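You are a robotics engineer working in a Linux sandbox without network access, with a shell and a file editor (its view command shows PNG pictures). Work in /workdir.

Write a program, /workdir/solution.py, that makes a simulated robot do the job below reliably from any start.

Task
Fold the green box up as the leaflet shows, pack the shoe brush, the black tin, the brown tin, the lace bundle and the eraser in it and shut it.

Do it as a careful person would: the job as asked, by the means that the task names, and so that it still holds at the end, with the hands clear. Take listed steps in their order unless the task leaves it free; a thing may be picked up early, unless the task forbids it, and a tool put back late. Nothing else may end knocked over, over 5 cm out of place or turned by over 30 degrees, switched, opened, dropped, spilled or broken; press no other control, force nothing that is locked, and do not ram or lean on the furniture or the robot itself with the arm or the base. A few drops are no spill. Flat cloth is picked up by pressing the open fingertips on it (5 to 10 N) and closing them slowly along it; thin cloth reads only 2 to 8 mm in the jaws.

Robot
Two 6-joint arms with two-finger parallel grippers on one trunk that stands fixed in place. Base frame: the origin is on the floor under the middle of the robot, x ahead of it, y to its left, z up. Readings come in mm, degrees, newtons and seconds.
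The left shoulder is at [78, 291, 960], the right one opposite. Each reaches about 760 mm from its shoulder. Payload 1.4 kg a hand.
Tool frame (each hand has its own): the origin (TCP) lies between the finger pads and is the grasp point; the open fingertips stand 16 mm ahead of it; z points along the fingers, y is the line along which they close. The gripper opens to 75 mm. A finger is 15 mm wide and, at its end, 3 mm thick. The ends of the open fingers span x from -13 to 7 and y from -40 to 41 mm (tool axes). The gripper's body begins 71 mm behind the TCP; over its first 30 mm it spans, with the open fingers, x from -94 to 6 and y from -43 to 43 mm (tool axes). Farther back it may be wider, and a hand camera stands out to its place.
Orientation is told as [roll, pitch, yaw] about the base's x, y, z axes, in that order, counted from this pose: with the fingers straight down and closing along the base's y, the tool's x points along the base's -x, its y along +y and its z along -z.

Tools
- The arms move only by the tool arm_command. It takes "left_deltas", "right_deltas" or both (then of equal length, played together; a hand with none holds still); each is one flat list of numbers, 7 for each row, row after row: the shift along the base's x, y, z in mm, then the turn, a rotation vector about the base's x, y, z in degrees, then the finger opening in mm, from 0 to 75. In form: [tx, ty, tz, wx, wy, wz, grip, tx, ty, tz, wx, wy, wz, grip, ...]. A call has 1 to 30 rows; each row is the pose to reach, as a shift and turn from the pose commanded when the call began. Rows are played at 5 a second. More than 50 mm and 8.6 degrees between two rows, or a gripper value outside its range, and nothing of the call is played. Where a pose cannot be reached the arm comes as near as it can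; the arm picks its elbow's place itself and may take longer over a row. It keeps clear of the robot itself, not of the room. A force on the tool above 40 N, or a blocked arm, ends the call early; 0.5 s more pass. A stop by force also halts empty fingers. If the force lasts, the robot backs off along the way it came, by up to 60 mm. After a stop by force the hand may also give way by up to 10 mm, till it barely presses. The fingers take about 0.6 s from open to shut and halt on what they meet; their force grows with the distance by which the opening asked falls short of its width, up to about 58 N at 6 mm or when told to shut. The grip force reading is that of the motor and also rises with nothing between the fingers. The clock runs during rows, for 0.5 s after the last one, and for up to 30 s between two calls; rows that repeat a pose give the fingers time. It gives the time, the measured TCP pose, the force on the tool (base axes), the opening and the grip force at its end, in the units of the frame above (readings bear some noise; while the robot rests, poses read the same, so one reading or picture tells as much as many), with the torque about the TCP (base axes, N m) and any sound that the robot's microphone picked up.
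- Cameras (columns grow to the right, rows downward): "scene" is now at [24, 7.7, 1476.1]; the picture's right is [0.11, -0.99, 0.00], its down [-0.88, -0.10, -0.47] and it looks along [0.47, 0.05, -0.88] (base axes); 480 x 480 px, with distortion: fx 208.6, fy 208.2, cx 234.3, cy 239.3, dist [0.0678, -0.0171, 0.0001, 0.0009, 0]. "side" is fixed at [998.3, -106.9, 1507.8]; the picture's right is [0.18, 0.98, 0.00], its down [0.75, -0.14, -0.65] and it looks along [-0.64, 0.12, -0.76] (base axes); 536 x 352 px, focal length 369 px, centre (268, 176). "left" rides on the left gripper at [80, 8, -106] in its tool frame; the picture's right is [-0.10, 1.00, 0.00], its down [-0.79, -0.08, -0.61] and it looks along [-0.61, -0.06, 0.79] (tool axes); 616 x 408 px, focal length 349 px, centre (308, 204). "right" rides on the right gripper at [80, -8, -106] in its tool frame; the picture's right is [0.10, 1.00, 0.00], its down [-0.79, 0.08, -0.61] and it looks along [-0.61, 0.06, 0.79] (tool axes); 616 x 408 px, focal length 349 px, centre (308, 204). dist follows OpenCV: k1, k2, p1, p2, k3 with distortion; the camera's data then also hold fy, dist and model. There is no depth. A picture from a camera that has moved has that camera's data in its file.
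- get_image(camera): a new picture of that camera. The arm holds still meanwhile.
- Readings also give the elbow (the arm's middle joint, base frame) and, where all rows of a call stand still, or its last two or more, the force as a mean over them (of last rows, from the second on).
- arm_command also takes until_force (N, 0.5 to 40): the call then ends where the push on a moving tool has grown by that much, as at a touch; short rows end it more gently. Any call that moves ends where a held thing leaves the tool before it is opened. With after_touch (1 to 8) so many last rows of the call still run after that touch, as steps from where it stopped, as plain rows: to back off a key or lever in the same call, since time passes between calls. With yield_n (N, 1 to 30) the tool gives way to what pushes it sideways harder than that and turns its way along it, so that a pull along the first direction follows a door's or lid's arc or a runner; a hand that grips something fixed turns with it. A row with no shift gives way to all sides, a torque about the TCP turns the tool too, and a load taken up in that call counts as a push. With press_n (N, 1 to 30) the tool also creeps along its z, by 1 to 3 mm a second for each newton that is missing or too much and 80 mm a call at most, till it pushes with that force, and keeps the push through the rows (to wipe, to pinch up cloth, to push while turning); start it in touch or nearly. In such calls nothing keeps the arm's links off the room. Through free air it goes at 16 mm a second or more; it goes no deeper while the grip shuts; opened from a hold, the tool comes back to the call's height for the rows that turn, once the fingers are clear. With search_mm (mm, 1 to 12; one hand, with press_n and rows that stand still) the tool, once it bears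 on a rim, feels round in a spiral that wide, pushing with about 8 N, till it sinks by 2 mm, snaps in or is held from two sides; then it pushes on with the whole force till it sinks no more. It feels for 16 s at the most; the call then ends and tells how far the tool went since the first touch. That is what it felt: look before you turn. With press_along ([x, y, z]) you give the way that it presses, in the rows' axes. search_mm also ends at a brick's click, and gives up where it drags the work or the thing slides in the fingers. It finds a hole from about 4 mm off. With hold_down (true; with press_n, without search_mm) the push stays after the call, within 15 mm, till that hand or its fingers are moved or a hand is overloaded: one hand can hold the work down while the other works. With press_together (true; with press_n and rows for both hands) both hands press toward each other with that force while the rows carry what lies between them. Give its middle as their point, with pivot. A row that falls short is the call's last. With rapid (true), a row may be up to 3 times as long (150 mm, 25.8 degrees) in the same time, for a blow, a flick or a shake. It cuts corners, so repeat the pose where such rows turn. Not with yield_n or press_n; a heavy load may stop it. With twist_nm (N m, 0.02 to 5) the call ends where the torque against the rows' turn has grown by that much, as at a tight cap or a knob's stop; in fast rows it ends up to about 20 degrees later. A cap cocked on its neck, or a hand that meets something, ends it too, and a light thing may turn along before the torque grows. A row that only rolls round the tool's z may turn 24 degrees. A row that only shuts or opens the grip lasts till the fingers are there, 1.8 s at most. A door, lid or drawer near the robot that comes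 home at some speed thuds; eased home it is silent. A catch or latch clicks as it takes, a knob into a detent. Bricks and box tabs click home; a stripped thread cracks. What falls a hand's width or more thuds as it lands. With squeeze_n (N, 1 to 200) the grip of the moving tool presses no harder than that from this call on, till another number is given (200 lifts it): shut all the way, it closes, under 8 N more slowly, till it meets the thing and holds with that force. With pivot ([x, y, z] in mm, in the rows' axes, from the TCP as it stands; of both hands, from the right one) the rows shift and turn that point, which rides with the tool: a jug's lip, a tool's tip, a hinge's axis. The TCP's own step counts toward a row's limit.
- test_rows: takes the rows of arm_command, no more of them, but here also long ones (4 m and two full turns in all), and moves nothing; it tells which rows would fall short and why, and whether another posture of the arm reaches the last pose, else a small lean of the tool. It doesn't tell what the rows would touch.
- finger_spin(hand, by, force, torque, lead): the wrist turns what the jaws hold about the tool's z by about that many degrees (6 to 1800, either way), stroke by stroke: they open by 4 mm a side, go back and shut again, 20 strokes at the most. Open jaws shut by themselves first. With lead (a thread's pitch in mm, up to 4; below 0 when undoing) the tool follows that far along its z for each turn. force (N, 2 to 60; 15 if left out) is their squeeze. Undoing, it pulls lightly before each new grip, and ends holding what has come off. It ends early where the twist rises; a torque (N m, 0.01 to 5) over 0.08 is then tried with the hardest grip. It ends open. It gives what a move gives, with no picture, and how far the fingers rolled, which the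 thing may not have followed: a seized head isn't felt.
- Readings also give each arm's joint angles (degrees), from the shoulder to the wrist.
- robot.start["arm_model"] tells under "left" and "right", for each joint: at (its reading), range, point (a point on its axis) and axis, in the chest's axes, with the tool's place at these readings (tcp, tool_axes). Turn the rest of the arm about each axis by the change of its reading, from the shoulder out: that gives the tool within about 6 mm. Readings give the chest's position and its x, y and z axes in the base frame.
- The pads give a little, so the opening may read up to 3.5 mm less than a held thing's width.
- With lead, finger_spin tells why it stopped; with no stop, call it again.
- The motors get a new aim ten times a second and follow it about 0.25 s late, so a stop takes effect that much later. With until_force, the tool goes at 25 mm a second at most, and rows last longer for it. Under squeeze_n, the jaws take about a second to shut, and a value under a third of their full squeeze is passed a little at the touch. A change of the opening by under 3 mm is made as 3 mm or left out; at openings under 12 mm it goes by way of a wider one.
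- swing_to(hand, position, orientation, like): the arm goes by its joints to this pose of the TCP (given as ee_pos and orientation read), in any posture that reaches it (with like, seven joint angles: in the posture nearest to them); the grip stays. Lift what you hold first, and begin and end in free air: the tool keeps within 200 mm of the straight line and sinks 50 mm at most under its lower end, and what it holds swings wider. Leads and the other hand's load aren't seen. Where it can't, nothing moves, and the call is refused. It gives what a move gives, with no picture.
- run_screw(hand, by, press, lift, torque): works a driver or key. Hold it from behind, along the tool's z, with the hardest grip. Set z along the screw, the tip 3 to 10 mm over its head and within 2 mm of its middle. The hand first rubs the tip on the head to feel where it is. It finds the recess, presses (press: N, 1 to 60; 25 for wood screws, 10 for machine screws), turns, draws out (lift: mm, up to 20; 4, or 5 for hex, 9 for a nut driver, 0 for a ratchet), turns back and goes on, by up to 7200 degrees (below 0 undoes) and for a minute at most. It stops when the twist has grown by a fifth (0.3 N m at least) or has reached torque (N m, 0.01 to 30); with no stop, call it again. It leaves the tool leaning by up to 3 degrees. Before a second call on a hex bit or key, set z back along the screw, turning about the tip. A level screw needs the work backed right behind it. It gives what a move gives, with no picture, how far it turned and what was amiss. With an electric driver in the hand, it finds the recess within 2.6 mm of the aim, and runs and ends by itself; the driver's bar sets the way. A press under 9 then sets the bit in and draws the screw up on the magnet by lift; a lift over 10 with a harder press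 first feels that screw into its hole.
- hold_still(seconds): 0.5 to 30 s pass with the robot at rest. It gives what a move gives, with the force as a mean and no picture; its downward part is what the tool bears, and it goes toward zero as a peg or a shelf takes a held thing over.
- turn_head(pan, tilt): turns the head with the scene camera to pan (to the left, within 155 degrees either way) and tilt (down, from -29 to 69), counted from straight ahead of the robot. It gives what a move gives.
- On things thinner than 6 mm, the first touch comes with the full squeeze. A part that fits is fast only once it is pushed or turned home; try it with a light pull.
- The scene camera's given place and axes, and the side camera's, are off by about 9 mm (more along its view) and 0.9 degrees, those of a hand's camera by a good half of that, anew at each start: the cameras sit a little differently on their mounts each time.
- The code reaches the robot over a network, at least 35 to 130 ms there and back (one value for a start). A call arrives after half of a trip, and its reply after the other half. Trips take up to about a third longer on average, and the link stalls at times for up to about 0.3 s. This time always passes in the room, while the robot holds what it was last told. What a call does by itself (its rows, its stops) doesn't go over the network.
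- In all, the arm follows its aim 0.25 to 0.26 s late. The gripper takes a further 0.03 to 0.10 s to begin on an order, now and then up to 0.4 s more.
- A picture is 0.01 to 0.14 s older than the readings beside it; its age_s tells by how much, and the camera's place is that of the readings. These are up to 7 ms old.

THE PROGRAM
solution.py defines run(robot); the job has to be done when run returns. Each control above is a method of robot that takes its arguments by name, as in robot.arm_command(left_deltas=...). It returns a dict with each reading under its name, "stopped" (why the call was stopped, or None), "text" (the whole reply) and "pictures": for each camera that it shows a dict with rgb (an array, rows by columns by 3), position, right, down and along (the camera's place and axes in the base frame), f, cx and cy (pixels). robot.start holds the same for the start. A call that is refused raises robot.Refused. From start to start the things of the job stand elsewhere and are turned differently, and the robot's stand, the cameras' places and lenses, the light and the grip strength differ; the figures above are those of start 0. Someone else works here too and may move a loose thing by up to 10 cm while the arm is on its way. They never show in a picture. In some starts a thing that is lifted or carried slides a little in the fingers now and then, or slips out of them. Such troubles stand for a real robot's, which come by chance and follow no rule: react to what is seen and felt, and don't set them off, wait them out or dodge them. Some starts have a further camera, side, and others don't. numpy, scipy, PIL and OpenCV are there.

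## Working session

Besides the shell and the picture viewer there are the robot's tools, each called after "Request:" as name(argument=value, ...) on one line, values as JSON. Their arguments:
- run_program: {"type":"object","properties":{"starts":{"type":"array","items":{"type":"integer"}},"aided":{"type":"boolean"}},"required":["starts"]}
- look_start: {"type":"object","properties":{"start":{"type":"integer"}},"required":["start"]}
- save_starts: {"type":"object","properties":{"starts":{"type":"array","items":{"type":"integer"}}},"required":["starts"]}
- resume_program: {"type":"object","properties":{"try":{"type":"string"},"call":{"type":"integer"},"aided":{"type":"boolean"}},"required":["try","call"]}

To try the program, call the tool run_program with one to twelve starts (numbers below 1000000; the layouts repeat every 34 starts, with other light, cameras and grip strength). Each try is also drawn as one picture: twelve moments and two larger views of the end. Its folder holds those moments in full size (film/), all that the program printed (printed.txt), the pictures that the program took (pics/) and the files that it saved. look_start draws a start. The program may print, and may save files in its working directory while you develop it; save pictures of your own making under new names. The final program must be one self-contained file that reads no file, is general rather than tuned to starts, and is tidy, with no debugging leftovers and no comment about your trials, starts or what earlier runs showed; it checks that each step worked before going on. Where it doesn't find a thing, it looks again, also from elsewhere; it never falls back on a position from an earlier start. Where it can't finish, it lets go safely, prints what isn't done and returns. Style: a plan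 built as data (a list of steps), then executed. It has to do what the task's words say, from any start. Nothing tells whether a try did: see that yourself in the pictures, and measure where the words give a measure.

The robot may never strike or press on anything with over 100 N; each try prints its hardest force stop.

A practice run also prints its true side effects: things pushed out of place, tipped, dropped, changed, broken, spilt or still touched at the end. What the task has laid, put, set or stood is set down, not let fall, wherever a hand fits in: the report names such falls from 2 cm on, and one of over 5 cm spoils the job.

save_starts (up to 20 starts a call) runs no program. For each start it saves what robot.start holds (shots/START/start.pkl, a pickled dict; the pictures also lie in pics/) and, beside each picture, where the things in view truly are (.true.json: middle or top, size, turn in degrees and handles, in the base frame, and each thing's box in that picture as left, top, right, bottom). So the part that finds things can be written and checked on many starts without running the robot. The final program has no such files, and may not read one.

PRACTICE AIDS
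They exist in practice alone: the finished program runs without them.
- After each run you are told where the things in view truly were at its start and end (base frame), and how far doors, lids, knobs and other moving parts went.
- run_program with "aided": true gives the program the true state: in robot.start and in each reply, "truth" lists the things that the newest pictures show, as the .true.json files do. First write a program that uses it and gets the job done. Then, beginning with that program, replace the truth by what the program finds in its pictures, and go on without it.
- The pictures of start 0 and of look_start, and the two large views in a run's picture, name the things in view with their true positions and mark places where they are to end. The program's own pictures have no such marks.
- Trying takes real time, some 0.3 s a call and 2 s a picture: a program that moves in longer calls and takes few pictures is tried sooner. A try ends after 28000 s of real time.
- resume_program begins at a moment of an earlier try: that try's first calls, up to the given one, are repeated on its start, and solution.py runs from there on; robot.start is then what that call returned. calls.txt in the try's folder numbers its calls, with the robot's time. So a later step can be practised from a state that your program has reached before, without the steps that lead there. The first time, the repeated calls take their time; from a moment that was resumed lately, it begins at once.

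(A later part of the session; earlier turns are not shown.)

```bash
cd /workdir; cat src/e_sight.py
```

```text
# ---------------------------------------------------------------- seeing

def marks():
    """Points along the outlines: their panel, place, way along the edge, way out of the panel, and if the edge is cut."""
    found = []
    for i, (name, (_, _, _, corners)) in enumerate(PANELS.items()):
        hinges = [p for other, p in PANELS.items() if name in (other, p[0])]
        for a, b in zip(corners, np.roll(corners, -1, 0)):
            along = unit(b - a)
            out = cross(along, Z) * np.sign(dot(cross(along, Z), a - corners.mean(0)))
            cut = all(abs(np.array([a, b]) @ p[1] - p[2]).max() > .1 for p in hinges)
            found += [(i, a + t * along, along, out, cut) for t in spread(4, norm(b - a) - 4, 6) if norm(b - a) > 11]
    return [np.array(column) for column in zip(*found)]


MARK_PANELS, MARKS, MARK_ALONG, MARK_OUT, MARK_CUT = marks()
CARRIES = np.array([[other in family(name) for name in PANELS] for other in PANELS])
BORDERS = np.array([np.resize(ConvexHull(panel[3][:, :2]).equations, (8, 3)) for panel in PANELS.values()])
GRAIN = 4   # pixels to a cell of the coarse pictures


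def ramp(value, low, high):
    return np.clip((value - low) / (high - low), 0, 1)


def logarithmic(rgb):
    return np.log(cv2.GaussianBlur(rgb.astype(np.float32), (0, 0), .7) + 5)


def wood_samples(rgb):
    """The colours of some pixels that show wood, less what they would be in white light."""
    colours = logarithmic(rgb)[::6, ::6].reshape(-1, 3)
    r, g, b = colours.T
    return colours[(abs(r - b - .5) < .25) & (abs(r - g - .17) < .15) & (g > 4.5)] - np.float32([.155, 0, -.28])


class Picture:
    """A picture with its camera's true place and axes, and with what the robot itself hides marked out."""

    def __init__(self, data, eye, axes, white, balls, fingers=()):
        self.eye, self.axes, self.rgb = eye, axes, data["rgb"]
        self.f, self.centre = data["f"], np.array([data["cx"], data["cy"]]) - .5
        if "dist" in data:
            seen, plain = (np.c_[np.diag([self.f, fy, 0])[:, :2], [*self.centre, 1]] for fy in (data["fy"], self.f))
            self.rgb = cv2.undistort(self.rgb, seen, np.array(data["dist"], float), None, plain)
        self.colours = r, g, b = np.moveaxis(logarithmic(self.rgb) - white, 2, 0)
        self.green = ramp(np.minimum(g - r, g - b + .15), .04, .3)
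        height, width = r.shape
        cells = np.stack(np.meshgrid(np.arange(width // GRAIN), np.arange(height // GRAIN)), -1)
        rays = self.rays((cells + .5) * GRAIN - .5)
        radii, far = np.resize(RADII, len(balls)) + 8, norm(balls - eye)
        hidden = (rays @ (balls - eye).T > np.sqrt(np.maximum(far ** 2 - radii ** 2, 0)) + 1e6 * (far < radii)).any(-1)
        hidden = np.uint8(hidden | pierces(eye, eye + 2000 * rays, [(*BEAM[:2], BEAM[2] + 10)]))
        for points in fingers:
            cv2.fillConvexPoly(hidden, cv2.convexHull(np.int32(self.pixels(points) / GRAIN)), 1)
        clear = np.float32(1 - cv2.dilate(hidden, np.ones((5, 5) if len(fingers) else (1, 1))))
        self.clear = cv2.resize(clear, (width, height))
        self.votes = (2 * cv2.resize(self.green, clear.shape[::-1], interpolation=cv2.INTER_AREA) - 1) * clear
        self.doubt = np.repeat([1, .25], 3)   # how far the camera may be shifted and turned from where it is taken to be
        self.slip, self.certainty = np.zeros(6), np.zeros((6, 6))

    def pixels(self, points):
        local = (points - self.eye) @ self.axes
        return self.centre + self.f * local[..., :2] / np.maximum(local[..., 2:], 10)

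    def rays(self, pixels):
        return unit(np.concatenate([(pixels - self.centre) / self.f, np.ones_like(pixels[..., :1])], -1)) @ self.axes.T

    def at(self, layer, pixels):
        return map_coordinates(layer, [pixels[..., 1], pixels[..., 0]], order=1)

    def shows(self, points, blocks):
        """The share of these points that neither the robot nor the blocks hide."""
        return ((self.at(self.clear, self.pixels(points)) > .5) & ~pierces(self.eye, points, blocks)).mean()

    def focus(self):
        """A point ahead of the camera, about where a hand's fingers are."""
        return self.eye + 130 * self.axes[:, 2]

    def nudge(self, twist):
        turn, focus = rot(twist[3:]), self.focus()
        self.eye, self.axes, self.slip = focus + twist[:3] + turn @ (self.eye - focus), turn @ self.axes, self.slip + twist

    def agreement(self, box):
        """How many more cells are green than not where this box would be seen."""
        shape = np.zeros_like(self.votes)
        for name, points in EDGES.items():
            cv2.fillPoly(shape, [np.int32(8 * ((self.pixels(box.on(name, points)) + .5) / GRAIN - .5))], 1, shift=3)
        return np.vdot(shape, self.votes)

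    def visible(self, box):
        """The marks at which green should end: their panels, places, pixels and the way out of the green."""
        R, t = (np.array(part) for part in zip(*(box.frames[name] for name in PANELS)))
        eyes = apply(R.swapaxes(1, 2), self.eye - t)
        faces, axes = np.sign(eyes[:, 2]) * CARD / 2, R[MARK_PANELS]
        points, out = t[MARK_PANELS] + apply(axes, MARKS + faces[MARK_PANELS, None] * Z), apply(axes, MARK_OUT)
        pixels, far = self.pixels(points), norm(points - self.eye)
        normals = unit(self.pixels(points + apply(axes, MARK_ALONG)) - pixels)[:, ::-1] * [1, -1]
        widths = dot(self.pixels(points + out) - pixels, normals)
        normals *= np.sign(widths)[:, None]
        rays = self.rays(pixels + normals * np.array([-3, 2, 5])[:, None, None])[:, None] @ R
        depths = (faces - eyes[:, 2])[:, None] / (rays[..., 2] + 1e-9)
        hits = eyes[:, None, :2] + depths[..., None] * rays[..., :2]
        met = (hits @ BORDERS[..., :2].swapaxes(1, 2) + BORDERS[:, None, :, 2]).max(-1) < 1.5
        depths = np.where(met & (depths > 0) & (np.arange(len(R))[:, None] != MARK_PANELS), depths, np.inf).min(1)
        cut = MARK_CUT & (dot(out, self.eye - points) * CARD * self.f / far ** 2 > 1.3)
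        good = (depths[:2].min(0) > far + 1) & (cut | np.isinf(depths[1:].min(0))) & (abs(widths) > .2 * self.f / far)
        good &= (self.at(self.clear, pixels) > .9) & ((points - self.eye) @ self.axes[:, 2] > 40)
        return MARK_PANELS[good], points[good], pixels[good], normals[good]

    def edges(self, box, reach):
        """How far out from its marks the green really ends, how a change of the box or the camera moves them, and how
        green it is again beyond each."""
        panels, points, pixels, normals = self.visible(box)
        steps, rows = np.arange(-reach - 3, reach + 3.1, .5), np.arange(len(points))
        lines = pixels[:, None] + steps[:, None] * normals[:, None]
        green, clear = self.at(self.green, lines), self.at(self.clear, lines) > .5
        sums = np.cumsum(green, 1)
        inside, outside = (sums[:, 5:-7] - sums[:, :-12]) / 5, (sums[:, 11:-1] - sums[:, 6:-6]) / 5
        drops = (inside - outside) * clear[:, :-12] * clear[:, 12:] * (inside > .55)
        best = (drops * np.exp(-.4 * (steps[6:-6] / reach) ** 2)).argmax(1)
        slopes = np.maximum(-np.diff(green, axis=1), 0)[rows[:, None], best[:, None] + np.arange(2, 10)]
        offsets = steps[best + 6] + slopes @ np.linspace(-1.75, 1.75, 8) / (slopes.sum(1) + 1e-6)
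        depth = (points - self.eye) @ self.axes[:, 2]
        pull = np.c_[self.f * normals, -dot(normals, pixels - self.centre)] @ self.axes.T / depth[:, None]
        origins, axes = (np.array(part) for part in zip((box.origin, Z), *map(box.crease, PANELS)))
        turns = np.radians(dot(pull[:, None], cross(axes, points[:, None] - origins)))
        turns[:, 1:] *= CARRIES[panels]
        moves = np.c_[pull[:, :2], turns, -pull, -np.radians(cross(points - self.focus(), pull))]
        return np.where(drops[rows, best] > .25, offsets, np.inf), moves, green[:, -1]


def place_roughly(box, pictures, loose=(), step=32):
    """The box moved, and its loose folds turned, till it covers the green in the pictures best."""
    def rating(change):
        now = box.changed(change)
        return areas @ [picture.agreement(now) for picture in pictures] - 4 * abs(change[3:]).sum() - 4 * norm(change[:3])

    areas = np.array([(GRAIN * norm(box.origin - picture.eye) / picture.f) ** 2 for picture in pictures])
    moves = np.eye(3 + len(PANELS))
    best = 0 * moves[0]
    slides = [np.r_[box.R[:2, :2] @ m[:2], m[2], best[3:]] for m in
              np.array([(1, 0, 0), (0, 1, 0), (0, 0, .4), (.7, 0, .3), (-.7, 0, .3)]) for m in (m, -m)]
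    while step >= 2:
        if step in (32, 8):
            for i in (3 + list(PANELS).index(name) for name in loose):
                angles = np.r_[0, np.arange(0, 105, 6) - box.folds[list(PANELS)[i - 3]]]
                best = max((best + (a - best[i]) * moves[i] for a in angles), key=rating)
        for _ in range(8):
            better = max([best] + [best + step * slide for slide in slides], key=rating)
            if better is best:
                break
            best = better
        step //= 2
    return box.changed(best)


def fit(box, pictures, freedom, reaches=(12, 12, 8, 8, 5, 5, 3, 3)):
    """The box, and each camera, moved within their freedom onto the edges.

    Also gives the share of marks that found an edge, and the doubt that is left about each fold.
    """
    count = len(freedom)
    priors, change = np.concatenate([freedom] + [picture.doubt for picture in pictures]) ** -2., np.zeros(count)
    for reach in reaches:
        matrix = np.diag(priors)
        vector, found = -priors * np.concatenate([change] + [picture.slip for picture in pictures]), []
        for i, picture in enumerate(pictures):
            offsets, moves, _ = picture.edges(box.changed(change), reach)
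            weighted = moves.T * .4 / (1 + (offsets / max(reach / 3, 1)) ** 2) / max(reach / 4, 1) ** 2
            columns = np.r_[:count, count + 6 * i:count + 6 * i + 6]
            matrix[np.ix_(columns, columns)] += weighted @ moves
            vector[columns] += weighted @ np.nan_to_num(offsets, posinf=0)
            picture.certainty = (weighted @ moves)[count:, count:]
            found.append(abs(offsets) < 2)
        step = np.linalg.solve(matrix, vector)
        change += step[:count]
        for picture, twist in zip(pictures, step[count:].reshape(-1, 6)):
            picture.nudge(twist)
    found = np.concatenate(found)
    return box.changed(change), found.sum() / (len(found) + 10), dict(zip(PANELS, np.diag(np.linalg.inv(matrix))[3:] ** .5))


def scan(box, pictures, names, expected):
    """The box with these folds at the angles, out of all, that suit the pictures best; and how clear each choice is.

    A fold is also tried with the next one turning back as far, which leaves the panels beyond it pointing as they did.
    """
    def rating(now):
        total = -sum(min(abs(now.folds[name] - expected.folds[name]) / 4, 5) for name in names)
        for picture in pictures:
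            offsets, _, beyond = picture.edges(now, 3)
            total += ((1.1 + .7 * beyond) * np.exp(-(offsets / 2.5) ** 2) - .8).sum() + picture.agreement(now) / 6
        return total

    leads = {}
    for name in names:
        turns = np.r_[0, np.arange(-66 if "ear" in name else -6, 104, 4) - box.folds[name]]
        choices = [(turn, {name: box.folds[name] + turn}) for turn in turns]
        for other in names:
            if PANELS[other][0] == name and PANELS[other][1] @ PANELS[name][1] > 0:
                choices += [(turn, {**folds, other: box.folds[other] - turn}) for turn, folds in choices[1:len(turns)]
                            if -6 < box.folds[other] - turn < 104]
        turns, ratings = np.array([(turn, rating(box.folded(folds))) for turn, folds in choices]).T
        best = ratings.argmax()
        box, leads[name] = box.folded(choices[best][1]), ratings[best] - ratings[abs(turns - turns[best]) > 12].max()
    return box, leads


def freedom(shift, turn, fold=.01, loose=()):
    return np.array([shift, shift, turn, .01] + [15 if name in loose else fold for name in list(PANELS)[1:]])


def locate(picture, box):
    """Move a camera whose place is only roughly known till the box's edges fit; gives the share of them that do."""
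    seen = place_roughly(box, [picture], step=16)
    turn = box.R @ seen.R.T
    picture.eye, picture.axes = box.origin + turn @ (picture.eye - seen.origin), turn @ picture.axes
    picture.doubt, doubt = np.repeat([20, 4], 3), picture.doubt
    share = fit(box, [picture], freedom(.01, .01), np.ceil(np.geomspace(picture.f / 14, 3, 14)))[1]
    picture.doubt, picture.slip = doubt, np.zeros(6)
    return share


FINGER_EDGE = np.array([(6.5, 43.5, -2), (6.5, 40.1, 14.8), (6.5, 39.3, 16), (6.5, 37.7, 16), (-5.5, 37.5, 16), (-24, 37.5, -2.5)])
FINGER_ENDS = np.array([(6.5, -38.5, 16), (6.5, 38.5, 16)])


def fingertips(hand, pictures):
    """The pixels at which a hand's camera shows the ends of the open fingers."""
    camera, ends = copy.copy(pictures[0]), []
    camera.eye, camera.axes = hand.mount
    roots = [cv2.GaussianBlur(np.sqrt(picture.rgb.astype(np.float32)).sum(2), (0, 0), .8) for picture in pictures]
    slopes = [(cv2.Sobel(root, -1, 1, 0), cv2.Sobel(root, -1, 0, 1)) for root in roots]
    for side, end in zip((-1, 1), FINGER_ENDS):
        corners = camera.pixels(FINGER_EDGE * [1, side, 1])
        points, normals = (np.array(part) for part in zip(*(
            (a + (b - a) * t, side * unit(b - a)[::-1] * [-1, 1]) for a, b in zip(corners, corners[1:])
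            for count in [int(min(norm(b - a), 14))] for t in (np.arange(count) + .5) / count)))
        best = np.zeros(2)
        for span in (np.arange(-32, 33), np.linspace(-1.2, 1.2, 17)):
            shifts = best + np.array(list(itertools.product(span, span)))
            pixels = shifts[:, None] + points
            contrast = sum(np.clip(camera.at(across, pixels) * normals[:, 0] + camera.at(down, pixels) * normals[:, 1], -30, 45)
                           for across, down in slopes)
            best = shifts[contrast.sum(1).argmax()]
        ends.append(camera.pixels(end) + best)
    return np.array(ends)


def calibrate(views, touches, box):
    """Fit the arms' errors to pictures located on the blank and to touches of it; gives the blank where it then is."""
    sigmas = np.r_[1.2, [2.5] * 5, 10, 10, 3, [4] * 3, [.5] * 3, .01, .04, .04, .2, .2, .01, [.15] * 6]
    known = []
    for hand, pictures in views.items():
        reads, focus, axes = (np.array(part) for part in zip(*((p.read, p.focus(), p.axes) for p in pictures)))
        spreads = [np.linalg.inv(p.certainty + 1e-4 * np.eye(6)) + np.diag(np.repeat([.7, .22], 3) ** 2) for p in pictures]
        known.append((hand, copy.copy(pictures[0]), reads, hand.weight(reads), focus, axes,
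                      np.linalg.inv(np.linalg.cholesky(spreads)), fingertips(hand, pictures)))

    def residuals(x):
        out, turn = [x[:3] / [9, 9, 1]], rot(x[2] * Z)
        for errors, (hand, camera, reads, weight, focus, axes, scales, ends) in zip(x[3:].reshape(2, 27), known):
            eyes, views = hand.camera(reads, errors, weight)
            misses = np.c_[eyes + 130 * views[..., 2] - (focus - box.origin) @ turn.T - box.origin - x[:3] * [1, 1, 0],
                           rotvec(views @ (turn @ axes).swapaxes(1, 2))]
            camera.eye, camera.axes = hand.mount[0] + errors[9:12], rot(errors[12:15]) @ hand.mount[1]
            out += [apply(scales, misses).ravel(), 2 * (camera.pixels(FINGER_ENDS) - ends).ravel(), errors / sigmas]
            for read, tip in touches[hand]:
                p, R = hand.chain(read + hand.misreading(read, errors))[:2]
                out.append([2 * ((p + R @ tip)[2] + errors[8] - TABLE - CARD)])
        return np.concatenate(out)

    result = least_squares(residuals, np.zeros(57), loss="soft_l1", f_scale=2)
    if abs(result.x[3:] / np.tile(sigmas, 2)).max() > 4.5:
        raise Trouble("the measurements of the arms make no sense")
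    for hand, errors in zip(views, result.x[3:].reshape(2, 27)):
        hand.errors, hand.target = errors, hand.target - hand.misreading(hand.read) + hand.misreading(hand.read, errors)
    return Box(*(box.where + result.x[:3]))


def grid(middle, size, scale, yaw=0.):
    """Points on the level plane around a point: rows run along x, columns along y."""
    span = np.arange(-size, size + 1, scale)
    return middle + np.stack(np.meshgrid(span, span, 0, indexing="ij"), -1)[:, :, 0] @ yawed(yaw).T


def from_above(picture, layer, points):
    return np.float32(picture.at(layer * picture.clear, picture.pixels(points)))


def match(shapes, middle, scale, yaws):
    """Where weighted outlines (map, corners, weight) fit their maps best: the mean rating, and x, y and yaw."""
    half = int(max(norm(corners[:, :2]).max() for _, corners, _ in shapes) / scale) + 2
    maps = {id(plane): plane for plane, _, _ in shapes}

    def rate(yaw):
        stamps = {key: np.zeros((2 * half + 1,) * 2, np.float32) for key in maps}
        for plane, corners, weight in shapes:
            cells = corners[:, :2] @ yawed(yaw)[:2, :2].T / scale + half
            cv2.fillPoly(stamps[id(plane)], [np.int32(8 * cells[:, ::-1])], weight, shift=3)
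        rating = sum(cv2.filter2D(maps[key], -1, stamp, borderType=cv2.BORDER_CONSTANT) for key, stamp in stamps.items())
        cell = np.array(np.unravel_index(rating.argmax(), rating.shape))
        return rating.max() / sum(abs(stamp).sum() for stamp in stamps.values()), *(middle[:2] + scale * (cell - len(rating) // 2)), yaw

    best = max(map(rate, yaws))
    if len(yaws) > 1:
        best = max(map(rate, best[3] + (yaws[1] - yaws[0]) * np.linspace(-.6, .6, 7)))
    return best[0], np.array(best[1:])


def band(a, b, width):
    """A level strip along the line from a to b, on its left side or, with a width below 0, on its right."""
    a, b = np.array([a, b], float)
    side = width * unit(b - a)[::-1] * [-1, 1]
    return np.array([a, b, b + side, a + side])


def find_blank(picture):
    middle = np.array([400, 100, TABLE])
    green = from_above(picture, 2 * picture.green - 1, grid(middle, 600, 6))
    rating, where = match([(green, panel[3], 1) for panel in PANELS.values()], middle, 6, np.arange(0, 360, 6.))
    return Box(*where) if rating > .25 else None


# The table's own axes begin at its near right corner and run to the right and away from the robot.
TABLE_OUTLINE = np.array([(-1000, 0), (0, 0), (0, 345), (165, 345), (165, 715), (-100, 715)])


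def woodiness(picture):
    r, g, b = picture.colours
    return ramp(r - b, .16, .32) * ramp(g, -.6, -.3)


def find_table(picture, near):
    """The place and the axes of the table's near right corner."""
    wood = from_above(picture, 2 * woodiness(picture) - 1, grid(near, 1000, 5))
    strips = [(wood, band(a, b, 25 * side), side) for side in (-1, 1) for a, b in zip(TABLE_OUTLINE, TABLE_OUTLINE[1:])]
    rating, (x, y, yaw) = match(strips, near, 5, np.arange(-130, 20, 3.))
    return rating, np.array([x, y, TABLE]), yawed(yaw)


def find_leaflet(picture, corner, axes):
    """The place and the axes of the middle of the leaflet's foot."""
    r, g, b = picture.colours
    near = corner + axes @ [-500, 400, 0]
    white, wood = (from_above(picture, 2 * layer - 1, grid(near, 360, 4))
                   for layer in (ramp(r - b, .25, .12) * ramp(g, -.1, .1), woodiness(picture)))
    foot = band((-210, 0), (210, 0), 30)
    x, y, yaw = match([(wood, band((-240, -22), (240, -22), 60), 1), (white, foot, 1), (wood, foot, -1)],
                      near, 4, atan2(axes[1, 0], axes[0, 0]) + np.arange(-21, 22, 3.))[1]
    return np.array([x, y, TABLE]), yawed(yaw)


# The length, width and height of each of the goods, and the height from which on it shows its colour.
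GOODS = {"shoe brush": (110, 34, 23, 20), "black tin": (55, 55, 20, 0), "brown tin": (55, 55, 20, 8),
         "lace bundle": (74, 24, 17, 2), "eraser": (50, 30, 20, 0)}


def outline(name, place, yaw):
    """Points around the foot of one of the goods."""
    length, width = GOODS[name][:2]
    turns = np.arange(0, 360, 30.)
    points = np.c_[cos(turns), sin(turns), 0 * turns]
    if length != width:
        points = np.clip(2 * points, -1, 1)
    return place + points * [length / 2, width / 2, 0] @ yawed(yaw).T


def as_block(name, place, yaw, margin=0):
    half = np.array(GOODS[name][:3]) / 2
    return place + half * Z, yawed(yaw), half * ([.9, .9, 1] if half[0] == half[1] else 1) + margin


def likeness(picture, name, near):
    """How much each pixel looks like one of the goods, and like the wood or the card that it may lie on.

    Brightness counts against that of the surroundings, as seen at about the distance of a point.
    """
    (r, g, b), scale = picture.colours, picture.f / norm(near - picture.eye)
    wood = ramp(abs(r - g - .17), .14, .08) * ramp(abs(g - b - .36), .24, .16)
    ground, window = np.maximum(wood, picture.green) * picture.clear, (int(110 * scale),) * 2
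    red, green = (layer - cv2.blur(layer * ground, window) / (cv2.blur(ground, window) + 1e-3) for layer in (r, g))
    if name == "shoe brush":
        return ramp(red, 0, .35) * wood, ground
    if name == "black tin":
        layer = ramp(green, -.2, -.65) * ramp(abs(r - g - .04), .24, .16)
    elif name == "brown tin":
        layer = ramp(r - g, .22, .36) * ramp(g - b, .22, .34) * ramp(green, .2, 0)
    elif name == "lace bundle":
        label = ramp(green, 0, .2) * ramp(abs(r - b - .1), .22, .14) * ramp(r - g, -.1, -.03)
        layer = np.maximum(ramp(r - g, .25, .42) * ramp(g - b, .38, .28), .6 * label)
    else:
        layer = ramp(g - b, .45, .65) * ramp(r - g, .42, .32) * ramp(r - g, -.1, 0)
    return cv2.morphologyEx(layer, cv2.MORPH_CLOSE, np.ones((2 * int(4 * scale) + 1,) * 2)), ground


def find_good(picture, name, near, size, possible):
    """How well one of the goods stands out on all sides, somewhere around a point on its support; its place and yaw."""
    length, width, *heights = GOODS[name]
    scale, (layer, ground), round_one = 2 if size < 200 else 4, likeness(picture, name, near), length == width
    inside, yaws = np.array([length, width]) * (.8 if round_one else .92), np.arange(0, 90, 30.) if round_one else np.arange(0, 180, 9.)

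    def mean(plane, sides):
        return cv2.blur(plane, tuple(2 * np.int32(sides[::-1] / scale / 2) + 1), borderType=cv2.BORDER_CONSTANT)

    def rate(points):
        plane = np.minimum(*(from_above(picture, layer, points + height * Z) for height in heights))
        seen, under = (from_above(picture, part, points + heights[0] * Z) for part in (1, ground))
        around = [np.roll(mean(plane + .4 * (1 - seen), np.where(np.arange(2) == axis, 10, inside)), side * round((extent / 2 + 9) / scale), axis)
                  for axis, extent in enumerate((length, width)) for side in (-1, 1)]
        lies = ramp(mean(under, inside + 60) / (mean(seen, inside + 60) + .01), .3, .45) * (norm(points - near) < size)
        return (mean(plane, inside) - .6 * np.max(around, 0) - .4 * np.mean(around, 0)) * lies

    places = np.array([grid(near, size + length / 2 + 20, scale, yaw) for yaw in yaws])
    ratings = np.array([rate(points) for points in places])
    ratings[ratings > .1] *= possible(places[ratings > .1])
    best = ratings >= .85 * ratings.max()
    ratings, places, yaws = ratings[best], places[best], yaws[best.nonzero()[0]]
    weights = (ratings - ratings.min() + 1e-3) * (norm(places - places[ratings.argmax()]) < 20)
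    return ratings.max(), weights @ places / weights.sum(), atan2(weights @ sin(2 * yaws), weights @ cos(2 * yaws)) / 2
```

```bash
cd /workdir; cat src/f_watching.py src/k_plan.py
```

```text
# ---------------------------------------------------------------- looking

BOARD = 9.0   # the thickness of the board on which the goods lie
PALM = np.array(list(itertools.product((-94, 6), (-45, 45), (-69, -100))), float)
# What stands around the work, from corner to corner in the table's axes: cloths, socks, shelf board, lasts and post.
SURROUNDINGS = np.array([[(-1200, 400, 0), (-745, 680, 52)], [(-240, 395, 0), (85, 660, 10)], [(25, -800, 220), (450, 200, 295)],
                         [(105, -800, 295), (450, 0, 380)], [(20, 160, -100), (65, 215, 900)]], float)


def shown(hand, a, points, blocks=()):
    """The share of these points that a hand's camera would show in each posture, past its fingers, the beam and the blocks."""
    eyes, axes = hand.camera(a, hand.errors)
    local = (points - eyes[:, None]) @ axes
    right, down = np.moveaxis(local[..., :2] / np.maximum(local[..., 2:], 1), -1, 0)
    framed = (abs(right) < .82) & (down > -.55) & (down < np.where(abs(right) < .2, .25, -.08))
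    return (framed & ~pierces(eyes[:, None], points, [BEAM, *blocks])).mean(1)


class Watcher(Body):
    """Finds out where things are, and how the arms and cameras are off."""

    def __init__(self, robot):
        super().__init__(robot)
        self.head = np.zeros(3), np.eye(3)   # how the scene camera truly sits on its mount
        self.random = np.random.default_rng(0)
        self.goods, self.board = {}, None    # for each of the goods: if it is in the tray, its place and its yaw
        self.woods = {name: [wood_samples(data["rgb"])] for name, data in robot.start["pictures"].items()}

    def picture(self, name):
        data = self.robot.get_image(camera=name)["pictures"][name]
        (eye, axes), balls = camera_pose(data), {hand.name: hand.balls(hand.actual(), hand.opening) for hand in self.hands}
        self.woods[name] = (self.woods[name] + [wood_samples(data["rgb"])])[:8]
        white = np.median(np.concatenate(self.woods[name] + [np.full((1, 3), 4.9, np.float32)]), 0)
        if name == "scene":
            picture = Picture(data, eye + axes @ self.head[0], axes @ self.head[1], white, np.concatenate(list(balls.values())))
            picture.given, picture.doubt = (eye, axes), np.repeat([1.5, .1], 3)
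            return picture
        hand = getattr(self, name)
        R = axes @ hand.mount[1].T
        hand.read = hand.angles(eye - R @ hand.mount[0], R)
        (eye, axes), (p, R) = hand.camera(hand.read, hand.errors), hand.pose(hand.read + hand.misreading(hand.read))
        balls[name][:HAND] = eye - 999 * axes[:, 2]
        parts = [p + points @ R.T for points in (*np.split(fingers(hand.opening), 2), PALM)]
        picture = Picture(data, eye, axes, white, np.concatenate(list(balls.values())), parts)
        picture.read = hand.read
        return picture

    def views(self, hand, targets, distances, margin):
        """The postures, clear of everything, in which a hand's camera looks at one of these points."""
        sight = PRESSES @ hand.mount[1] @ unit([0, -.25, 1])
        offsets = -apply(PRESSES, hand.mount[0]) - np.array(distances)[:, None, None] * sight
        p = (np.array(targets)[:, None, None] + offsets).reshape(-1, 3)
        turn = np.arange(len(p)) % len(PRESSES)
        a, other = hand.solve(p, PRESSES[turn]), self.other(hand)
        a = a[(hand.room(a) > 10) & (sight[turn, 2] < -.55)]
        return a[self.clearance(hand, a, 75., self.box.blocks(), other.balls(other.actual(), other.opening)[None]) > margin]

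    def stand_back(self):
        self.travel({hand: (np.r_[azimuth, hand.parked[1:]], 75) for hand, azimuth in zip(self.hands, (45, -25))})

    def find_box(self):
        """Find the flat blank and what stands around it, with the head turned if need be."""
        self.stand_back()
        pan, tilt = self.robot.start["head pan, tilt"]
        for turn in (0, 20, -20, 45):
            if turn:
                self.robot.turn_head(pan=pan + turn, tilt=tilt)
            picture = self.picture("scene")
            if box := find_blank(picture):
                self.box = fit(place_roughly(box, [picture], step=4), [picture], freedom(20, 5), (4, 4, 3, 3, 2, 2))[0]
                return picture
        raise Trouble("the blank is nowhere to be seen")

    def note_furniture(self, picture):
        rating, corner, axes = find_table(picture, self.box.origin)
        foot, turn = find_leaflet(picture, corner, axes)
        leaning_back = turn @ rot(-27 * X)
        self.table, self.head_place = (corner, axes), picture.eye
        self.room = [BEAM, MAST, (foot + leaning_back @ [0, 58, 148], leaning_back, np.array([212, 60, 150.]))]
        self.room += [(corner + axes @ (low + high) / 2, axes, (high - low) / 2) for low, high in SURROUNDINGS]
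        self.furniture = self.room

    def inland(self, points):
        """How far points lie within the table's near edge and its right end."""
        corner, axes = self.table
        along, back, _ = np.moveaxis((points - corner) @ axes, -1, 0)
        return np.minimum(np.minimum(back, -along), np.minimum(along + 1000, 715 - back))

    def study(self, hand, count=9):
        """Pictures of the blank from postures that differ as much as possible, each located on the blank."""
        box = self.box
        self.stand_back()
        a = self.views(hand, box.place([(u, v, 0) for u in (-90, 0, 90) for v in (-130, 0, 130)]), (280, 340, 400), 55)
        share = shown(hand, a, box.place(MARKS[MARK_CUT][::8]))
        a = a[share.argsort()[-max(len(a) // 2, 60):]]
        chosen = [hand.target]
        while len(chosen) <= min(count, len(a)):
            chosen.append(a[cdist(a * [1, 1, 1, .8, .8, .6], np.array(chosen) * [1, 1, 1, .8, .8, .6]).min(1).argmax()])
        pictures, chosen = [], chosen[1:]
        while chosen:
            goal = chosen.pop(cdist(chosen, [hand.target]).argmin())
            with contextlib.suppress(Trouble):
                self.travel({hand: (goal, 75)})
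                picture = self.picture(hand.name)
                if locate(picture, box) > .6:
                    pictures.append(picture)
        return pictures

    def lookout(self, hand, points, variety=0., blocks=()):
        """Bring a hand to a near posture from which its camera shows most of these points past the blocks."""
        middle = points.mean(0)
        a = self.views(hand, [middle], (300, 370, 440), 45)
        aside = norm(cross(hand.chain(a)[0] - middle, unit(self.head_place - middle)))
        costs = abs((a - hand.target) * [1, 1, 1, .8, .7, .6]).max(1, initial=0) / 100 + .7 * ramp(aside, 200, 80)
        costs += variety * self.random.normal(size=len(a)) - (6 if blocks else 2.5) * shown(hand, a, points, blocks)
        for goal in a[costs.argsort()[:3]]:
            with contextlib.suppress(Trouble):
                return self.travel({hand: (goal, 75)}, parking=False)

    def see(self, sought=(), loose=(), step=32):
        """Fit the box to a picture from each camera; gives the share of its edges that were found, and the folds' doubts.

        Panels that are sought may stand at any angle, loose ones most likely near the one expected.
        """
        pictures, names = [self.picture(name) for name in ("scene", "left", "right")], [name for name in PANELS if name in (*sought, *loose)]
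        box, share, doubts = fit(place_roughly(self.box, pictures, sought, step), pictures, freedom(6, 2, 1, names))
        for _ in range(2 * bool(names)):
            before, (box, leads) = box, scan(box, pictures, names, self.box)
            jump = max(abs(box.folds[name] - before.folds[name]) for name in names)
            box, share, doubts = fit(box, pictures, freedom(6, 2, 1, names), (5, 3, 3))
            doubts.update({name: max(doubts[name], 10 - lead) for name, lead in leads.items()})
            if jump < 5:
                break
        self.box = box
        return share, doubts

    def look(self, sought=(), loose=()):
        """Find out where the box is and how these panels stand, from elsewhere if need be; tells if they were seen well."""
        more = []
        for variety in (0, .3, .6):
            points = np.concatenate([self.box.rim()[::5]] + [self.box.on(name, PANELS[name][3]) for name in (*sought, *sought, *loose)])
            for hand in self.hands:
                self.lookout(hand, points, variety)
            share, doubts = self.see([*sought, *more], loose, 64 if variety else 32)
            if share > .4 and all(doubts[name] < 4 for name in sought):
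                return True
            more = list(PANELS)[1:] if variety and share < .4 else []
        return False

    def glance(self):
        """With the hands at the box, make sure that it is still where it was."""
        before = self.box
        self.see()
        if norm((self.box.where - before.where) * [1, 1, 3]) > 14:
            raise Trouble("the box has been moved")

    def in_tray(self, points):
        return (abs((points - self.box.origin) @ self.box.R)[..., :2] < PANELS["base"][3][2, :2]).all(-1)

    def lying(self, box=None):
        """The place and the yaw of each of the known goods; those in the tray go along with the box."""
        box = box or self.box
        return {name: (box.place(place), box.yaw + yaw) if inside else (place, yaw) for name, (inside, place, yaw) in self.goods.items()}

    def note_good(self, name, place, yaw):
        box = self.box
        self.goods[name] = (True, (place - box.origin) @ box.R, yaw - box.yaw) if self.in_tray(place) else (False, place, yaw)

    def support(self, point):
        """The height of what lies under a point: the tray's base, the board or the table."""
        if self.in_tray(point):
            return TABLE + CARD
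        return TABLE + BOARD * (not self.board or distances(point * [1, 1, 0] + TABLE * Z, [self.board]) < 1)

    def bare(self, points):
        """Whether a thing could lie at these points: in the tray, or on the table and clear of what stands around."""
        return self.in_tray(points) | (self.inland(points) > 25) & (distances(points, self.room[2:]) > 25)

    def spot(self, picture, name, near, size, least=.4, share=.9):
        """Note where one of the goods lies, if a picture shows it around a point, and that share of it at least."""
        rating, place, yaw = find_good(picture, name, near, size, self.bare)
        ray = place + np.mean(GOODS[name][2:]) * Z - picture.eye
        place = place + ray * (self.support(place) - place[2]) / ray[2]
        found = rating > least and picture.shows(outline(name, place, yaw) + GOODS[name][2] * Z, self.box.blocks()) > share
        if found and unit(ray)[2] > -.45 and name in self.goods:   # so flat a view tells only the bearing
            (before, yaw), ahead = self.lying()[name], unit(ray * [1, 1, 0])
            place = place - ahead * dot(place - before, ahead)
        if found:
            self.note_good(name, place, yaw)
        return found

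    def review(self, hand, names, variety=0.):
        """Look with a hand's camera at the places of these goods; gives those that are not seen near them."""
        points = np.concatenate([outline(name, *self.lying()[name])[::2] + 10 * Z for name in names])
        self.lookout(hand, points, variety, self.box.blocks())
        picture = self.picture(hand.name)
        return [name for name in names if not self.spot(picture, name, self.lying()[name][0], 40, .35)]

    def find_goods(self, names):
        """Look for goods where they were, then all over the table, with a hand's camera at one likely place after another."""
        unseen = [name for name in names if name in self.goods]
        for variety, hand in itertools.product((0, .5), sorted(self.hands, key=lambda hand: norm(hand.at() - self.box.origin))):
            unseen = unseen and self.review(hand, unseen, variety)
        names = unseen + [name for name in names if name not in self.goods]
        if not names:
            return
        self.goods = {name: where for name, where in self.goods.items() if name not in names}
        (corner, axes), scene = self.table, self.picture("scene")
        hints = [find_good(scene, name, corner + axes @ [-400, 250, 5], 520, self.bare)[1] for name in names]
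        places = [self.board[0]] if self.board else []
        places += [np.median(hints, 0), self.box.origin] + [corner + axes @ [along, 200, 5] for along in (-170, -400, -700)]
        for variety, middle, hand in itertools.product((0, .5), places, (self.right, self.left)):
            self.lookout(hand, grid(middle + 15 * Z, 110, 55).reshape(-1, 3), variety, self.box.blocks())
            picture = self.picture(hand.name)
            names = [name for name in names if not self.spot(picture, name, middle, 190)]
            if not names:
                return
        raise Trouble(f"the {names[0]} is nowhere to be seen")

    def furnish(self, but=None):
        """Count the board and the goods outside the tray as furniture."""
        self.furniture = self.room + [self.board] + [as_block(name, place, yaw, 5) for name, (inside, place, yaw) in self.goods.items()
                                                     if not inside and name != but]

    def find_board(self):
        """The board lies under the goods, and the brush lies across it."""
        self.find_goods(list(GOODS))
        middle, axes = np.mean([place for place, _ in self.lying().values()], 0), yawed(self.lying()["shoe brush"][1])
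        self.board = np.r_[middle[:2], TABLE + BOARD / 2], axes, np.array([96, 151, BOARD / 2])
        self.furnish()
# ---------------------------------------------------------------- the plan

# A folding step is done when each panel of its goal stands at least at that angle.
Step = collections.namedtuple("Step", "words action thing goal loose", defaults=({}, ()))
LID = ["back", "lid", "tuck"]
PLAN = [
    *(step for side in ("right", "left") for step in (
        Step(f"bend the {side} side off the table", Job.start_side, side, {side: 5}, [side]),
        Step(f"raise the {side} side", Job.raise_side, side, {side: 82}, family(side)))),
    *(Step(f"fold the {ear} in", Job.fold_ear, ear, {ear: 78}, [ear]) for ear in ("right front ear", "left front ear", "right back ear")),
    Step("raise the front wall", Job.raise_front, None, {"front": 35}, family("front")),
    Step("roll the front wall over its ears and lock it", Job.lock_front, None, {"front": 82, "inner": 75}, family("front")),
    Step("fold the left back ear in", Job.fold_ear, "left back ear", {"left back ear": 78}, ["left back ear"]),
    Step("raise the back wall", Job.raise_back, None, {"back": 22}, LID[:2]),
    Step("raise the lid", Job.raise_lid, None, {"lid": 11}, LID),
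    *(Step(f"fold the {wing} in", Job.fold_wing, wing, {wing: 89}, [wing] + LID) for wing in ("right wing", "left wing")),
    Step("fold the tuck in", Job.fold_tuck, None, {"tuck": 62}, LID),
    *(Step(f"pack the {name}", Job.pack, name) for name in GOODS),
    Step("shut the lid", Job.shut, None, {"back": 80, "lid": 85}, LID),
]
ATTEMPTS = 6


def done(job, step, leeway):
    if step.thing in GOODS:
        return job.packed(step.thing)
    return all(job.box.folds[name] >= least - leeway for name, least in step.goal.items())


def carry_out(job, step):
    """Try a step till a look shows that it is done."""
    for attempt in range(ATTEMPTS):
        try:
            step.action(job, step.thing)
        except Trouble as trouble:
            print(f"{step.words}: {trouble}")
            job.back_off()
        job.look(step.goal, step.loose)
        if done(job, step, max(attempt - 1, 0)):
            return
    raise Trouble(f"could not {step.words}")


def run(robot):
    job, steps = Job(robot), list(PLAN)
    try:
        job.get_ready()
        while steps:
            carry_out(job, steps[0])
            steps.pop(0)
    except (Trouble, robot.Refused) as trouble:
        print(f"Stopped: {trouble}. Not done: {'; '.join(step.words for step in steps)}.")
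        job.back_off()
    with contextlib.suppress(Trouble, robot.Refused):
        job.stand_back()
```

```bash
cd /workdir; cat src/g_folding.py
```

```text
# ---------------------------------------------------------------- folding with two hands

def pressing(box, hold, force=(0, 0, 0), height=0):
    """The waypoint at which shut fingers press on a spot of the box, or hover over it."""
    spot, turn = hold
    return way(box.place(spot) + height * Z, PRESSES[turn], 0, force, PRESS_TIPS[turn])


def resistance(box, name, angle):
    """The moment with which a crease, at rest as in this box, resists being bent to an angle."""
    _, out, _, outline = PANELS[name]
    rest = max(box.folds[name], 0)
    before = rest / .55 + 9
    yielding = np.interp(max(angle, before), [0, 20, 50, 65, 100, 130], [0, 1.7, 1.8, 1.6, 1.15, .95]) / 1000
    return np.ptp(outline @ cross(out, Z)) * yielding * np.clip((angle - rest) / (before - rest), 0, 1)


def folding_force(box, name, point, moment):
    """The least force at a point that has this moment about a crease."""
    origin, axis = box.crease(name)
    sweep = cross(axis, point - origin)
    return 1000 * moment * sweep / dot(sweep, sweep)


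def meeting(box, name, p, R, points, heading):
    """The fingertip comes toward p along a heading: where it first touches the panel, and with which of its points."""
    axes, origin = box.frames[name]
    outline = PANELS[name][3]
    start = p + (points - points[points[:, 2] > 15.9].mean(0)) @ R.T
    sides = np.array([outline.min(0) - CARD / 2 * Z, outline.max(0) + CARD / 2 * Z])
    crossings = (sides[:, None] - (start - origin) @ axes) / (heading @ axes + 1e-9)
    enter, leave = crossings.min(0).max(1), crossings.max(0).min(1)
    enter[enter > leave] = np.inf
    if enter.min() == np.inf:
        raise Trouble(f"the fingers would miss the {name}")
    first = enter < enter.min() + .4
    return start[first].mean(0) + enter.min() * heading, points[first].mean(0)


def stroke(function):
    """The moves that a function makes can be told apart, and worked out anew for the box as it is seen later."""
    def make(box, *arguments):
        move = function(box, *arguments)
        move.name = repr([function.__name__] + [a for a in arguments if not isinstance(a, list)])
        move.arguments, move.anew = arguments, lambda box: make(box, *arguments)
        return move
    return make


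class Move:
    """One way to do a stroke: waypoints for a hand in named parts, the box at each, and the panels it may touch."""

    def __init__(self, touches, cost=0.):
        self.touches, self.cost = touches, cost
        self.ways, self.boxes, self.parts, self.tips = [], [], {}, {}
        self.held, self.helpers = 999, []   # the other hand holds the box for so many waypoints, and may help after them

    def add(self, part, box, p, R, grip, force=(0, 0, 0), tip=TIP, moment=(0, 0, 0)):
        self.ways.append(way(p, R, grip, force, tip, moment))
        self.boxes.append(box)
        self.parts.setdefault(part, []).append(self.ways[-1])
        self.tips[part] = tip

    def kept(self):
        """The waypoints that matter for planning: those that lie apart, and the one with the greatest force."""
        p, R, _, wrench = (np.array(part) for part in zip(*self.ways))
        marks, kept = np.c_[p, 120 * R[:, :, 0], 120 * R[:, :, 2], 5 * wrench[:, :3]], [0]
        while (far := cdist(marks, marks[kept]).min(1)).max() > 22:
            kept.append(far.argmax())
        return np.array(sorted({*kept, norm(wrench[:, :3]).argmax()}))

    def keys(self):
        return *(np.array(part)[self.kept] for part in zip(*self.ways)), [self.boxes[i] for i in self.kept]

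    def fit(self):
        """How much room the box leaves to the hand."""
        room = []
        for p, R, grip, _, box in zip(*self.keys):
            raised = [block for block in box.blocks(self.touches) if block[0][2] > TABLE + 5] + [BEAM]
            room += [gaps(hand_balls(p, R, grip), box.blocks() + [TABLETOP])[FINGERS:].min() + 8,
                     5 * distances(p + fingers(grip)[::3] @ R.T, raised[:-1] or [COLUMN]).min()]
        return min(room)

    def swept(self, hand):
        return hand.balls(hand.solve(*self.keys[:2]), self.keys[2])

    def elsewhere(self, places):
        """The key waypoints if the box stood at each of these places (x, y, yaw), or at one for each waypoint."""
        (p, R, grip, wrench, _), box = self.keys, self.boxes[0]
        places = places.reshape(len(places), -1, 3)
        turn = yawed(places[..., 2] - box.yaw)
        return (apply(turn, p - box.origin) + places * [1, 1, 0] + TABLE * Z, turn @ R, grip,
                np.concatenate([apply(turn, wrench[:, :3]), apply(turn, wrench[:, 3:])], -1))


class Folder(Watcher):
    """Chooses which hand works and how the other one holds the box down, and brings both there."""

    def __init__(self, robot):
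        super().__init__(robot)
        self.hold, self.tried = None, collections.Counter()

    def rate(self, hand, move, places):
        """How much room a move leaves to a hand's arm, in mm, with the box at each place; and the arm's postures."""
        p, R, grip, wrench = move.elsewhere(places)
        a = hand.solve(p, R)
        free = 3 * hand.room(a).min(1) - 999 * (abs(np.diff(a, axis=1)).max((1, 2)) > 100)
        good, free = free > 3, np.minimum(free, 0)
        if good.any():
            aim, balls = hand.aim(a[good], hand.torques(a[good], wrench[good])), hand.balls(a[good], grip)
            free[good] = np.min([3 * hand.room(a[good]), 3 * hand.room(aim), 3 * hand.slack(a[good], aim) + 8,
                                 65 - 5 * abs(aim - hand.aim(a[good]))[..., 3],
                                 gaps(balls, self.furniture).min(-1) - 5, tucked(balls) - 15,
                                 (balls[..., 2] - RADII)[..., HAND:].min(-1) - TABLE - 10,
                                 gaps(hand.aimed_balls(aim, grip), [BEAM]).min(-1) + 3], (0, 2))
        return np.minimum(free, min(move.fit, 30) if free.max() > 0 else 0) - move.cost, a

    def holds(self, hand, spots, force, boxes):
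        """The ways to press with shut fingers on one of these spots of the box, wherever these boxes stand."""
        which, turn = np.divmod(np.arange(len(spots) * len(PRESSES)), len(PRESSES))
        free, swept = np.full(len(which), 30.), np.zeros((len(which), 0, len(RADII), 3))
        for _, group in itertools.groupby(boxes, lambda box: (box.x, box.y, box.yaw)):
            group = list(group)
            raised = [b for box in group for b in box.blocks() if b[0][2] > TABLE + 4] + [BEAM]
            R, lever = PRESSES[turn], apply(PRESSES, PRESS_TIPS)[turn]
            p = group[0].place(spots)[which] - lever
            a = hand.solve(p, R)
            free = np.min([free, 3 * hand.room(a), 3 * hand.room(hand.solve(p + 30 * Z, R)), self.inland(p + lever)], 0)
            which, turn, free, swept, a, lever = (part[free > 8] for part in (which, turn, free, swept, a, lever))
            aim, plain = (hand.aim(a, hand.torques(a, np.c_[np.tile(f, (len(a), 1)), cross(lever / 1000, f)]))
                          for f in (force, force * Z))
            balls, aimed = hand.balls(a, 0.), hand.aimed_balls(aim, 0.)
            free = np.min([free, gaps(balls, self.furniture).min(-1) - 5, gaps(aimed, [BEAM]).min(-1),
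                           3 * hand.room(aim), 3 * hand.slack(a, np.array([aim, plain])).min(0), gaps(balls, raised)[:, 4:].min(-1) + 8,
                           gaps(balls, [TABLETOP])[:, FINGERS:].min(-1)], 0)
            hovering = hand.aimed_balls(hand.aim(a), 0.) + 30 * Z
            swept = np.concatenate([swept, np.stack([balls, aimed, hand.aimed_balls(plain, 0.), hovering], 1)], 1)
            which, turn, free, swept, a = (part[free > 3] for part in (which, turn, free, swept, a))
        return free - .01 * abs(a - hand.target).max(1, initial=0), swept, np.array(spots, float)[which], turn

    def helper(self, hand, move, place, known):
        """The best move, with its score, by which the other hand helps while a hand stays at the end of its own move."""
        other, places = self.other(hand), np.array([place], float)
        if (other, "helpers") not in known:
            rated = [(self.rate(other, helper, places), helper) for helper in move.helpers]
            known[other, "helpers"] = [(score, other.balls(a[[0, -1]], 0.), helper) for ((score,), (a,)), helper in rated if score > 0]
        p, R, grip, _ = move.elsewhere(places)
        busy = hand.balls(hand.solve(p[0, -3:], R[0, -3:]), grip[-3:])
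        return max(((min(score, between(balls, busy).min() - 12 - helper.cost), helper) for score, balls, helper in known[other, "helpers"]),
                   key=lambda pair: pair[0], default=(0, None))

    def choose(self, moves, place, spots=None, press=0, hands=None):
        """With the box at a place: the best score, its hand and move, and with spots the other hand's hold."""
        places = np.array([place], float)
        rated = [(.6 ** self.tried[move.name], *self.rate(hand, move, places), hand, move) for move in moves for hand in hands or self.hands]
        best, known, weighed = (0, None, None, None), {}, collections.Counter()
        for trust, (score,), (a,), hand, move in sorted(rated, key=lambda r: -r[0] * r[1][0]):
            if trust * score > best[0] + 1 and move.helpers:
                score = min(score, self.helper(hand, move, place, known)[0])
            if trust * score <= best[0] + 1 or weighed[hand] > 14:
                continue
            weighed[hand] += 1
            p, _, grip, wrench = move.elsewhere(places)
            boxes = [Box(*(b.where + place - move.boxes[0].where), b.folds) for b in move.keys[4]]
            swept, hold = hand.balls(a, grip), None
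            score = min(score, min(gaps(b, box.blocks())[-12:].min() for b, box in zip(swept, boxes)) - 5 - move.cost)
            if spots is not None:
                held = sum(move.kept < move.held)
                p, wrench, grip, a, swept, boxes = p[0, :held], wrench[0, :held], grip[:held], a[:held], swept[:held], boxes[:held]
                other, forces = self.other(hand), wrench[:, :3] * [1, 1, 0]
                if other not in known:
                    known[other] = self.holds(other, spots, -press * Z - .7 * forces[norm(forces).argmax()], boxes[::-2])
                room, balls, spot, turn = known[other]
                twist = abs(cross((p - boxes[0].place(spot)[:, None]) / 1000, forces)[..., 2] + wrench[:, 5]).max(1)
                scores = np.minimum(np.minimum(room, 75 - 100 * twist) - move.cost, score + .001 * room)
                good = scores > best[0]
                if not good.any():
                    continue
                aimed = hand.aimed_balls(hand.aim(a, hand.torques(a, wrench)), grip)
                for k, these in enumerate((swept, aimed, aimed, aimed[[0, -1]])):
                    good = scores > best[0]
                    scores[good] = np.minimum(scores[good], between(balls[good, k], these) - 10 - move.cost)
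                score, hold = scores.max(), (spot[scores.argmax()], turn[scores.argmax()])
            if trust * score > best[0]:
                best = trust * score, hand, move, hold
        return best

    def space(self, boxes, places):
        """How far the box in these shapes stays from everything else, and within the table, at each place."""
        box = boxes[0]
        free = distances(box.carried(np.concatenate([b.rim() for b in boxes]), places), self.furniture + [COLUMN]).min(1)
        return np.minimum(free, self.inland(box.carried(box.on("base", [(0, 0, 0)]), places)[:, 0]) - 70)

    def places(self, middle, size, count):
        """Places around a middle to which the box can be slid in a straight line."""
        box, here, found = self.box, self.box.where, [middle[None]]
        least = min(self.space([box], here[None])[0] - 1, 6)
        while len(found) < count / 10 and sum(map(len, found)) < count:
            places = middle + self.random.uniform(-size, size, (1000, 3)) * [1, 1.2, .55]
            for share, needed in ((1, 7), (.5, least), (.25, least), (.75, least)):
                places = places[self.space([box], here + share * (places - here)) > needed]
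            found.append(places)
        return np.concatenate(found)[:count]

    def survey(self, moves, spots=None, press=0):
        """The best score with its place, among those to which the box can be slid."""
        here, found = self.box.where, []
        wide = self.places(here, 190, 400)
        for hand in self.hands:
            best = -99, here
            for size, trials in ((None, 14), (40, 8), (15, 5)):
                places = self.places(best[1], size, 100) if size else wide
                effort = norm((places - here) * [1, 1, 3]) / 60
                bounds = np.max([self.rate(hand, move, places)[0] for move in moves], 0)
                bounds = np.minimum(bounds, 3 * self.space(moves[0].boxes[::6], places)) - effort
                for _ in range(trials):
                    i = bounds.argmax()
                    if bounds[i] < best[0] + 2:
                        break
                    score = min(self.choose(moves, places[i], spots, press, [hand])[0] - effort[i], bounds[i])
                    best = max(best, (score, places[i]), key=lambda pair: pair[0])
                    bounds -= np.exp(-(norm((places - places[i]) * [1, 1, 3]) / (size or 70) * 2) ** 2) * (bounds[i] - score + 1)
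                if best[0] > 17:
                    break
            found.append(best)
        return max(found, key=lambda pair: pair[0])

    def aside(self, hand, swept, boxes):
        """A near posture for an idle hand, out of the way of the other arm's postures and of the box in these shapes."""
        noise = self.random.normal(size=(300, 6)) * self.random.uniform(size=(300, 1)) * [45, 25, 25, 20, 15, 0]
        goals = np.r_[[hand.target], hand.target + noise[:150], hand.parked + noise[150:]]
        goals = goals[hand.room(goals) > 5]
        free = self.clearance(hand, goals, hand.grip, [block for box in boxes for block in box.blocks()], swept)
        if free.max() < 12:
            raise Trouble(f"the {hand.name} hand cannot make way")
        return goals[(2 * np.minimum(free, 40) - abs(goals - hand.target).max(1) / 3).argmax()], hand.grip

    def begin(self, hand, move, hold, press=0):
        """Bring a hand to a move's first waypoint, and press the box down with the other one; gives the move as it is now."""
        if hand is None:
            raise Trouble("the hands find no room to work")
        other = self.other(hand)
        self.tried[move.name] += 1
        goal = other.posture(pressing(self.box, hold, height=30)) if hold else self.aside(other, move.swept(hand), move.keys[4])
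        self.travel({other: goal, hand: hand.posture(move.ways[0])})
        self.glance()
        if hold:
            self.hold = other, hold, press
            self.press({other: hold}, press)
        return hand, move.anew(self.box)

    def press(self, holds, force):
        self.move({hand: [pressing(self.box, hold, height=5)] for hand, hold in holds.items()}, step=12)
        self.move({hand: [pressing(self.box, hold, -f * Z) for f in (3, force)] for hand, hold in holds.items()}, step=3)

    def lift_off(self, holds):
        self.move({hand: [pressing(self.box, hold, height=h) for h in (0, 30)] for hand, hold in holds.items()}, step=12)

    def work(self, hand, waypoints, step=8, shift=0, rest=1, **options):
        """Move a hand while the one that holds the box pushes back against it."""
        rows = hand.line([(p + shift, *more) for p, *more in waypoints], step)
        tracks = {hand: rows + rows[-1:] * rest}
        if self.hold:
            other, hold, press = self.hold
            tracks[other] = [(other.target, 0, pressing(self.box, hold, -press * Z - wrench[:3] * [.7, .7, 0])[3])
                             for _, _, wrench in tracks[hand]]
        self.play(tracks, **options)

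    def unhold(self):
        if self.hold:
            (hand, hold, _), self.hold = self.hold, None
            self.lift_off({hand: hold})

    def slide(self, x, y, yaw):
        """Slide the box over the table with a fingertip of each hand."""
        box = self.box
        change = np.array([x - box.x, y - box.y, wrap(yaw - box.yaw)])
        count = int(max(norm(change[:2]) / 10, abs(change[2]) / 3)) + 2
        boxes = [Box(*([box.x, box.y, box.yaw] + change * t), box.folds) for t in np.linspace(0, 1, count)]
        spots = [(u, v, CARD) for u in (-60, 60) for v in (-55, 60)]
        spots += [(u, v, CARD) for u in (-60, 60) for v, name in ((-175, "front"), (120, "back"), (180, "back"), (250, "back"))
                  if box.folds[name] < 2]
        (room, balls, spot, turn), (room2, balls2, spot2, turn2) = (
            self.holds(hand, spots, -10 * Z + 4 * unit(change * [1, 1, 0]), [boxes[0], boxes[count // 2], boxes[-1]])
            for hand in self.hands)
        best = 3, None
        for i in np.random.default_rng(0).permutation(len(room))[:60 if len(room2) else 0]:
            apart = np.min([between(balls2[:, k], balls[i, k]) for k in range(balls.shape[1])], 0)
            scores = np.minimum(np.minimum(room2, apart - 10), room[i]) * np.minimum(norm(spot2 - spot[i]) / 320, 1) ** 2
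            if scores.max() > best[0]:
                best = scores.max(), {self.left: (spot[i], turn[i]), self.right: (spot2[scores.argmax()], turn2[scores.argmax()])}
        holds = best[1]
        if not holds:
            raise Trouble("the hands cannot slide the box there")
        self.travel({hand: hand.posture(pressing(box, hold, height=30)) for hand, hold in holds.items()})
        self.glance()
        self.press(holds, 10)
        drags = {hand: 5 * unit(boxes[-1].place(hold[0]) - boxes[-2].place(hold[0])) for hand, hold in holds.items()}
        self.move({hand: [pressing(b, hold, -10 * Z + 5 * unit(b.place(hold[0]) - a.place(hold[0])))
                          for a, b in zip(boxes, boxes[1:])] for hand, hold in holds.items()}, step=12, rest=2)
        self.box = boxes[-1]
        for _ in range(4):
            lags = {hand: (self.box.place(spot) - hand.at(PRESS_TIPS[turn])) * [1, 1, 0] for hand, (spot, turn) in holds.items()}
            if max(map(norm, lags.values())) < 4:
                break
            drags = {hand: drags[hand] + unit(lag) * min(.2 * norm(lag), 2) for hand, lag in lags.items()}
            self.move({hand: [pressing(self.box, hold, drags[hand] - 10 * Z)] for hand, hold in holds.items()}, rest=2)
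        self.lift_off(holds)
```

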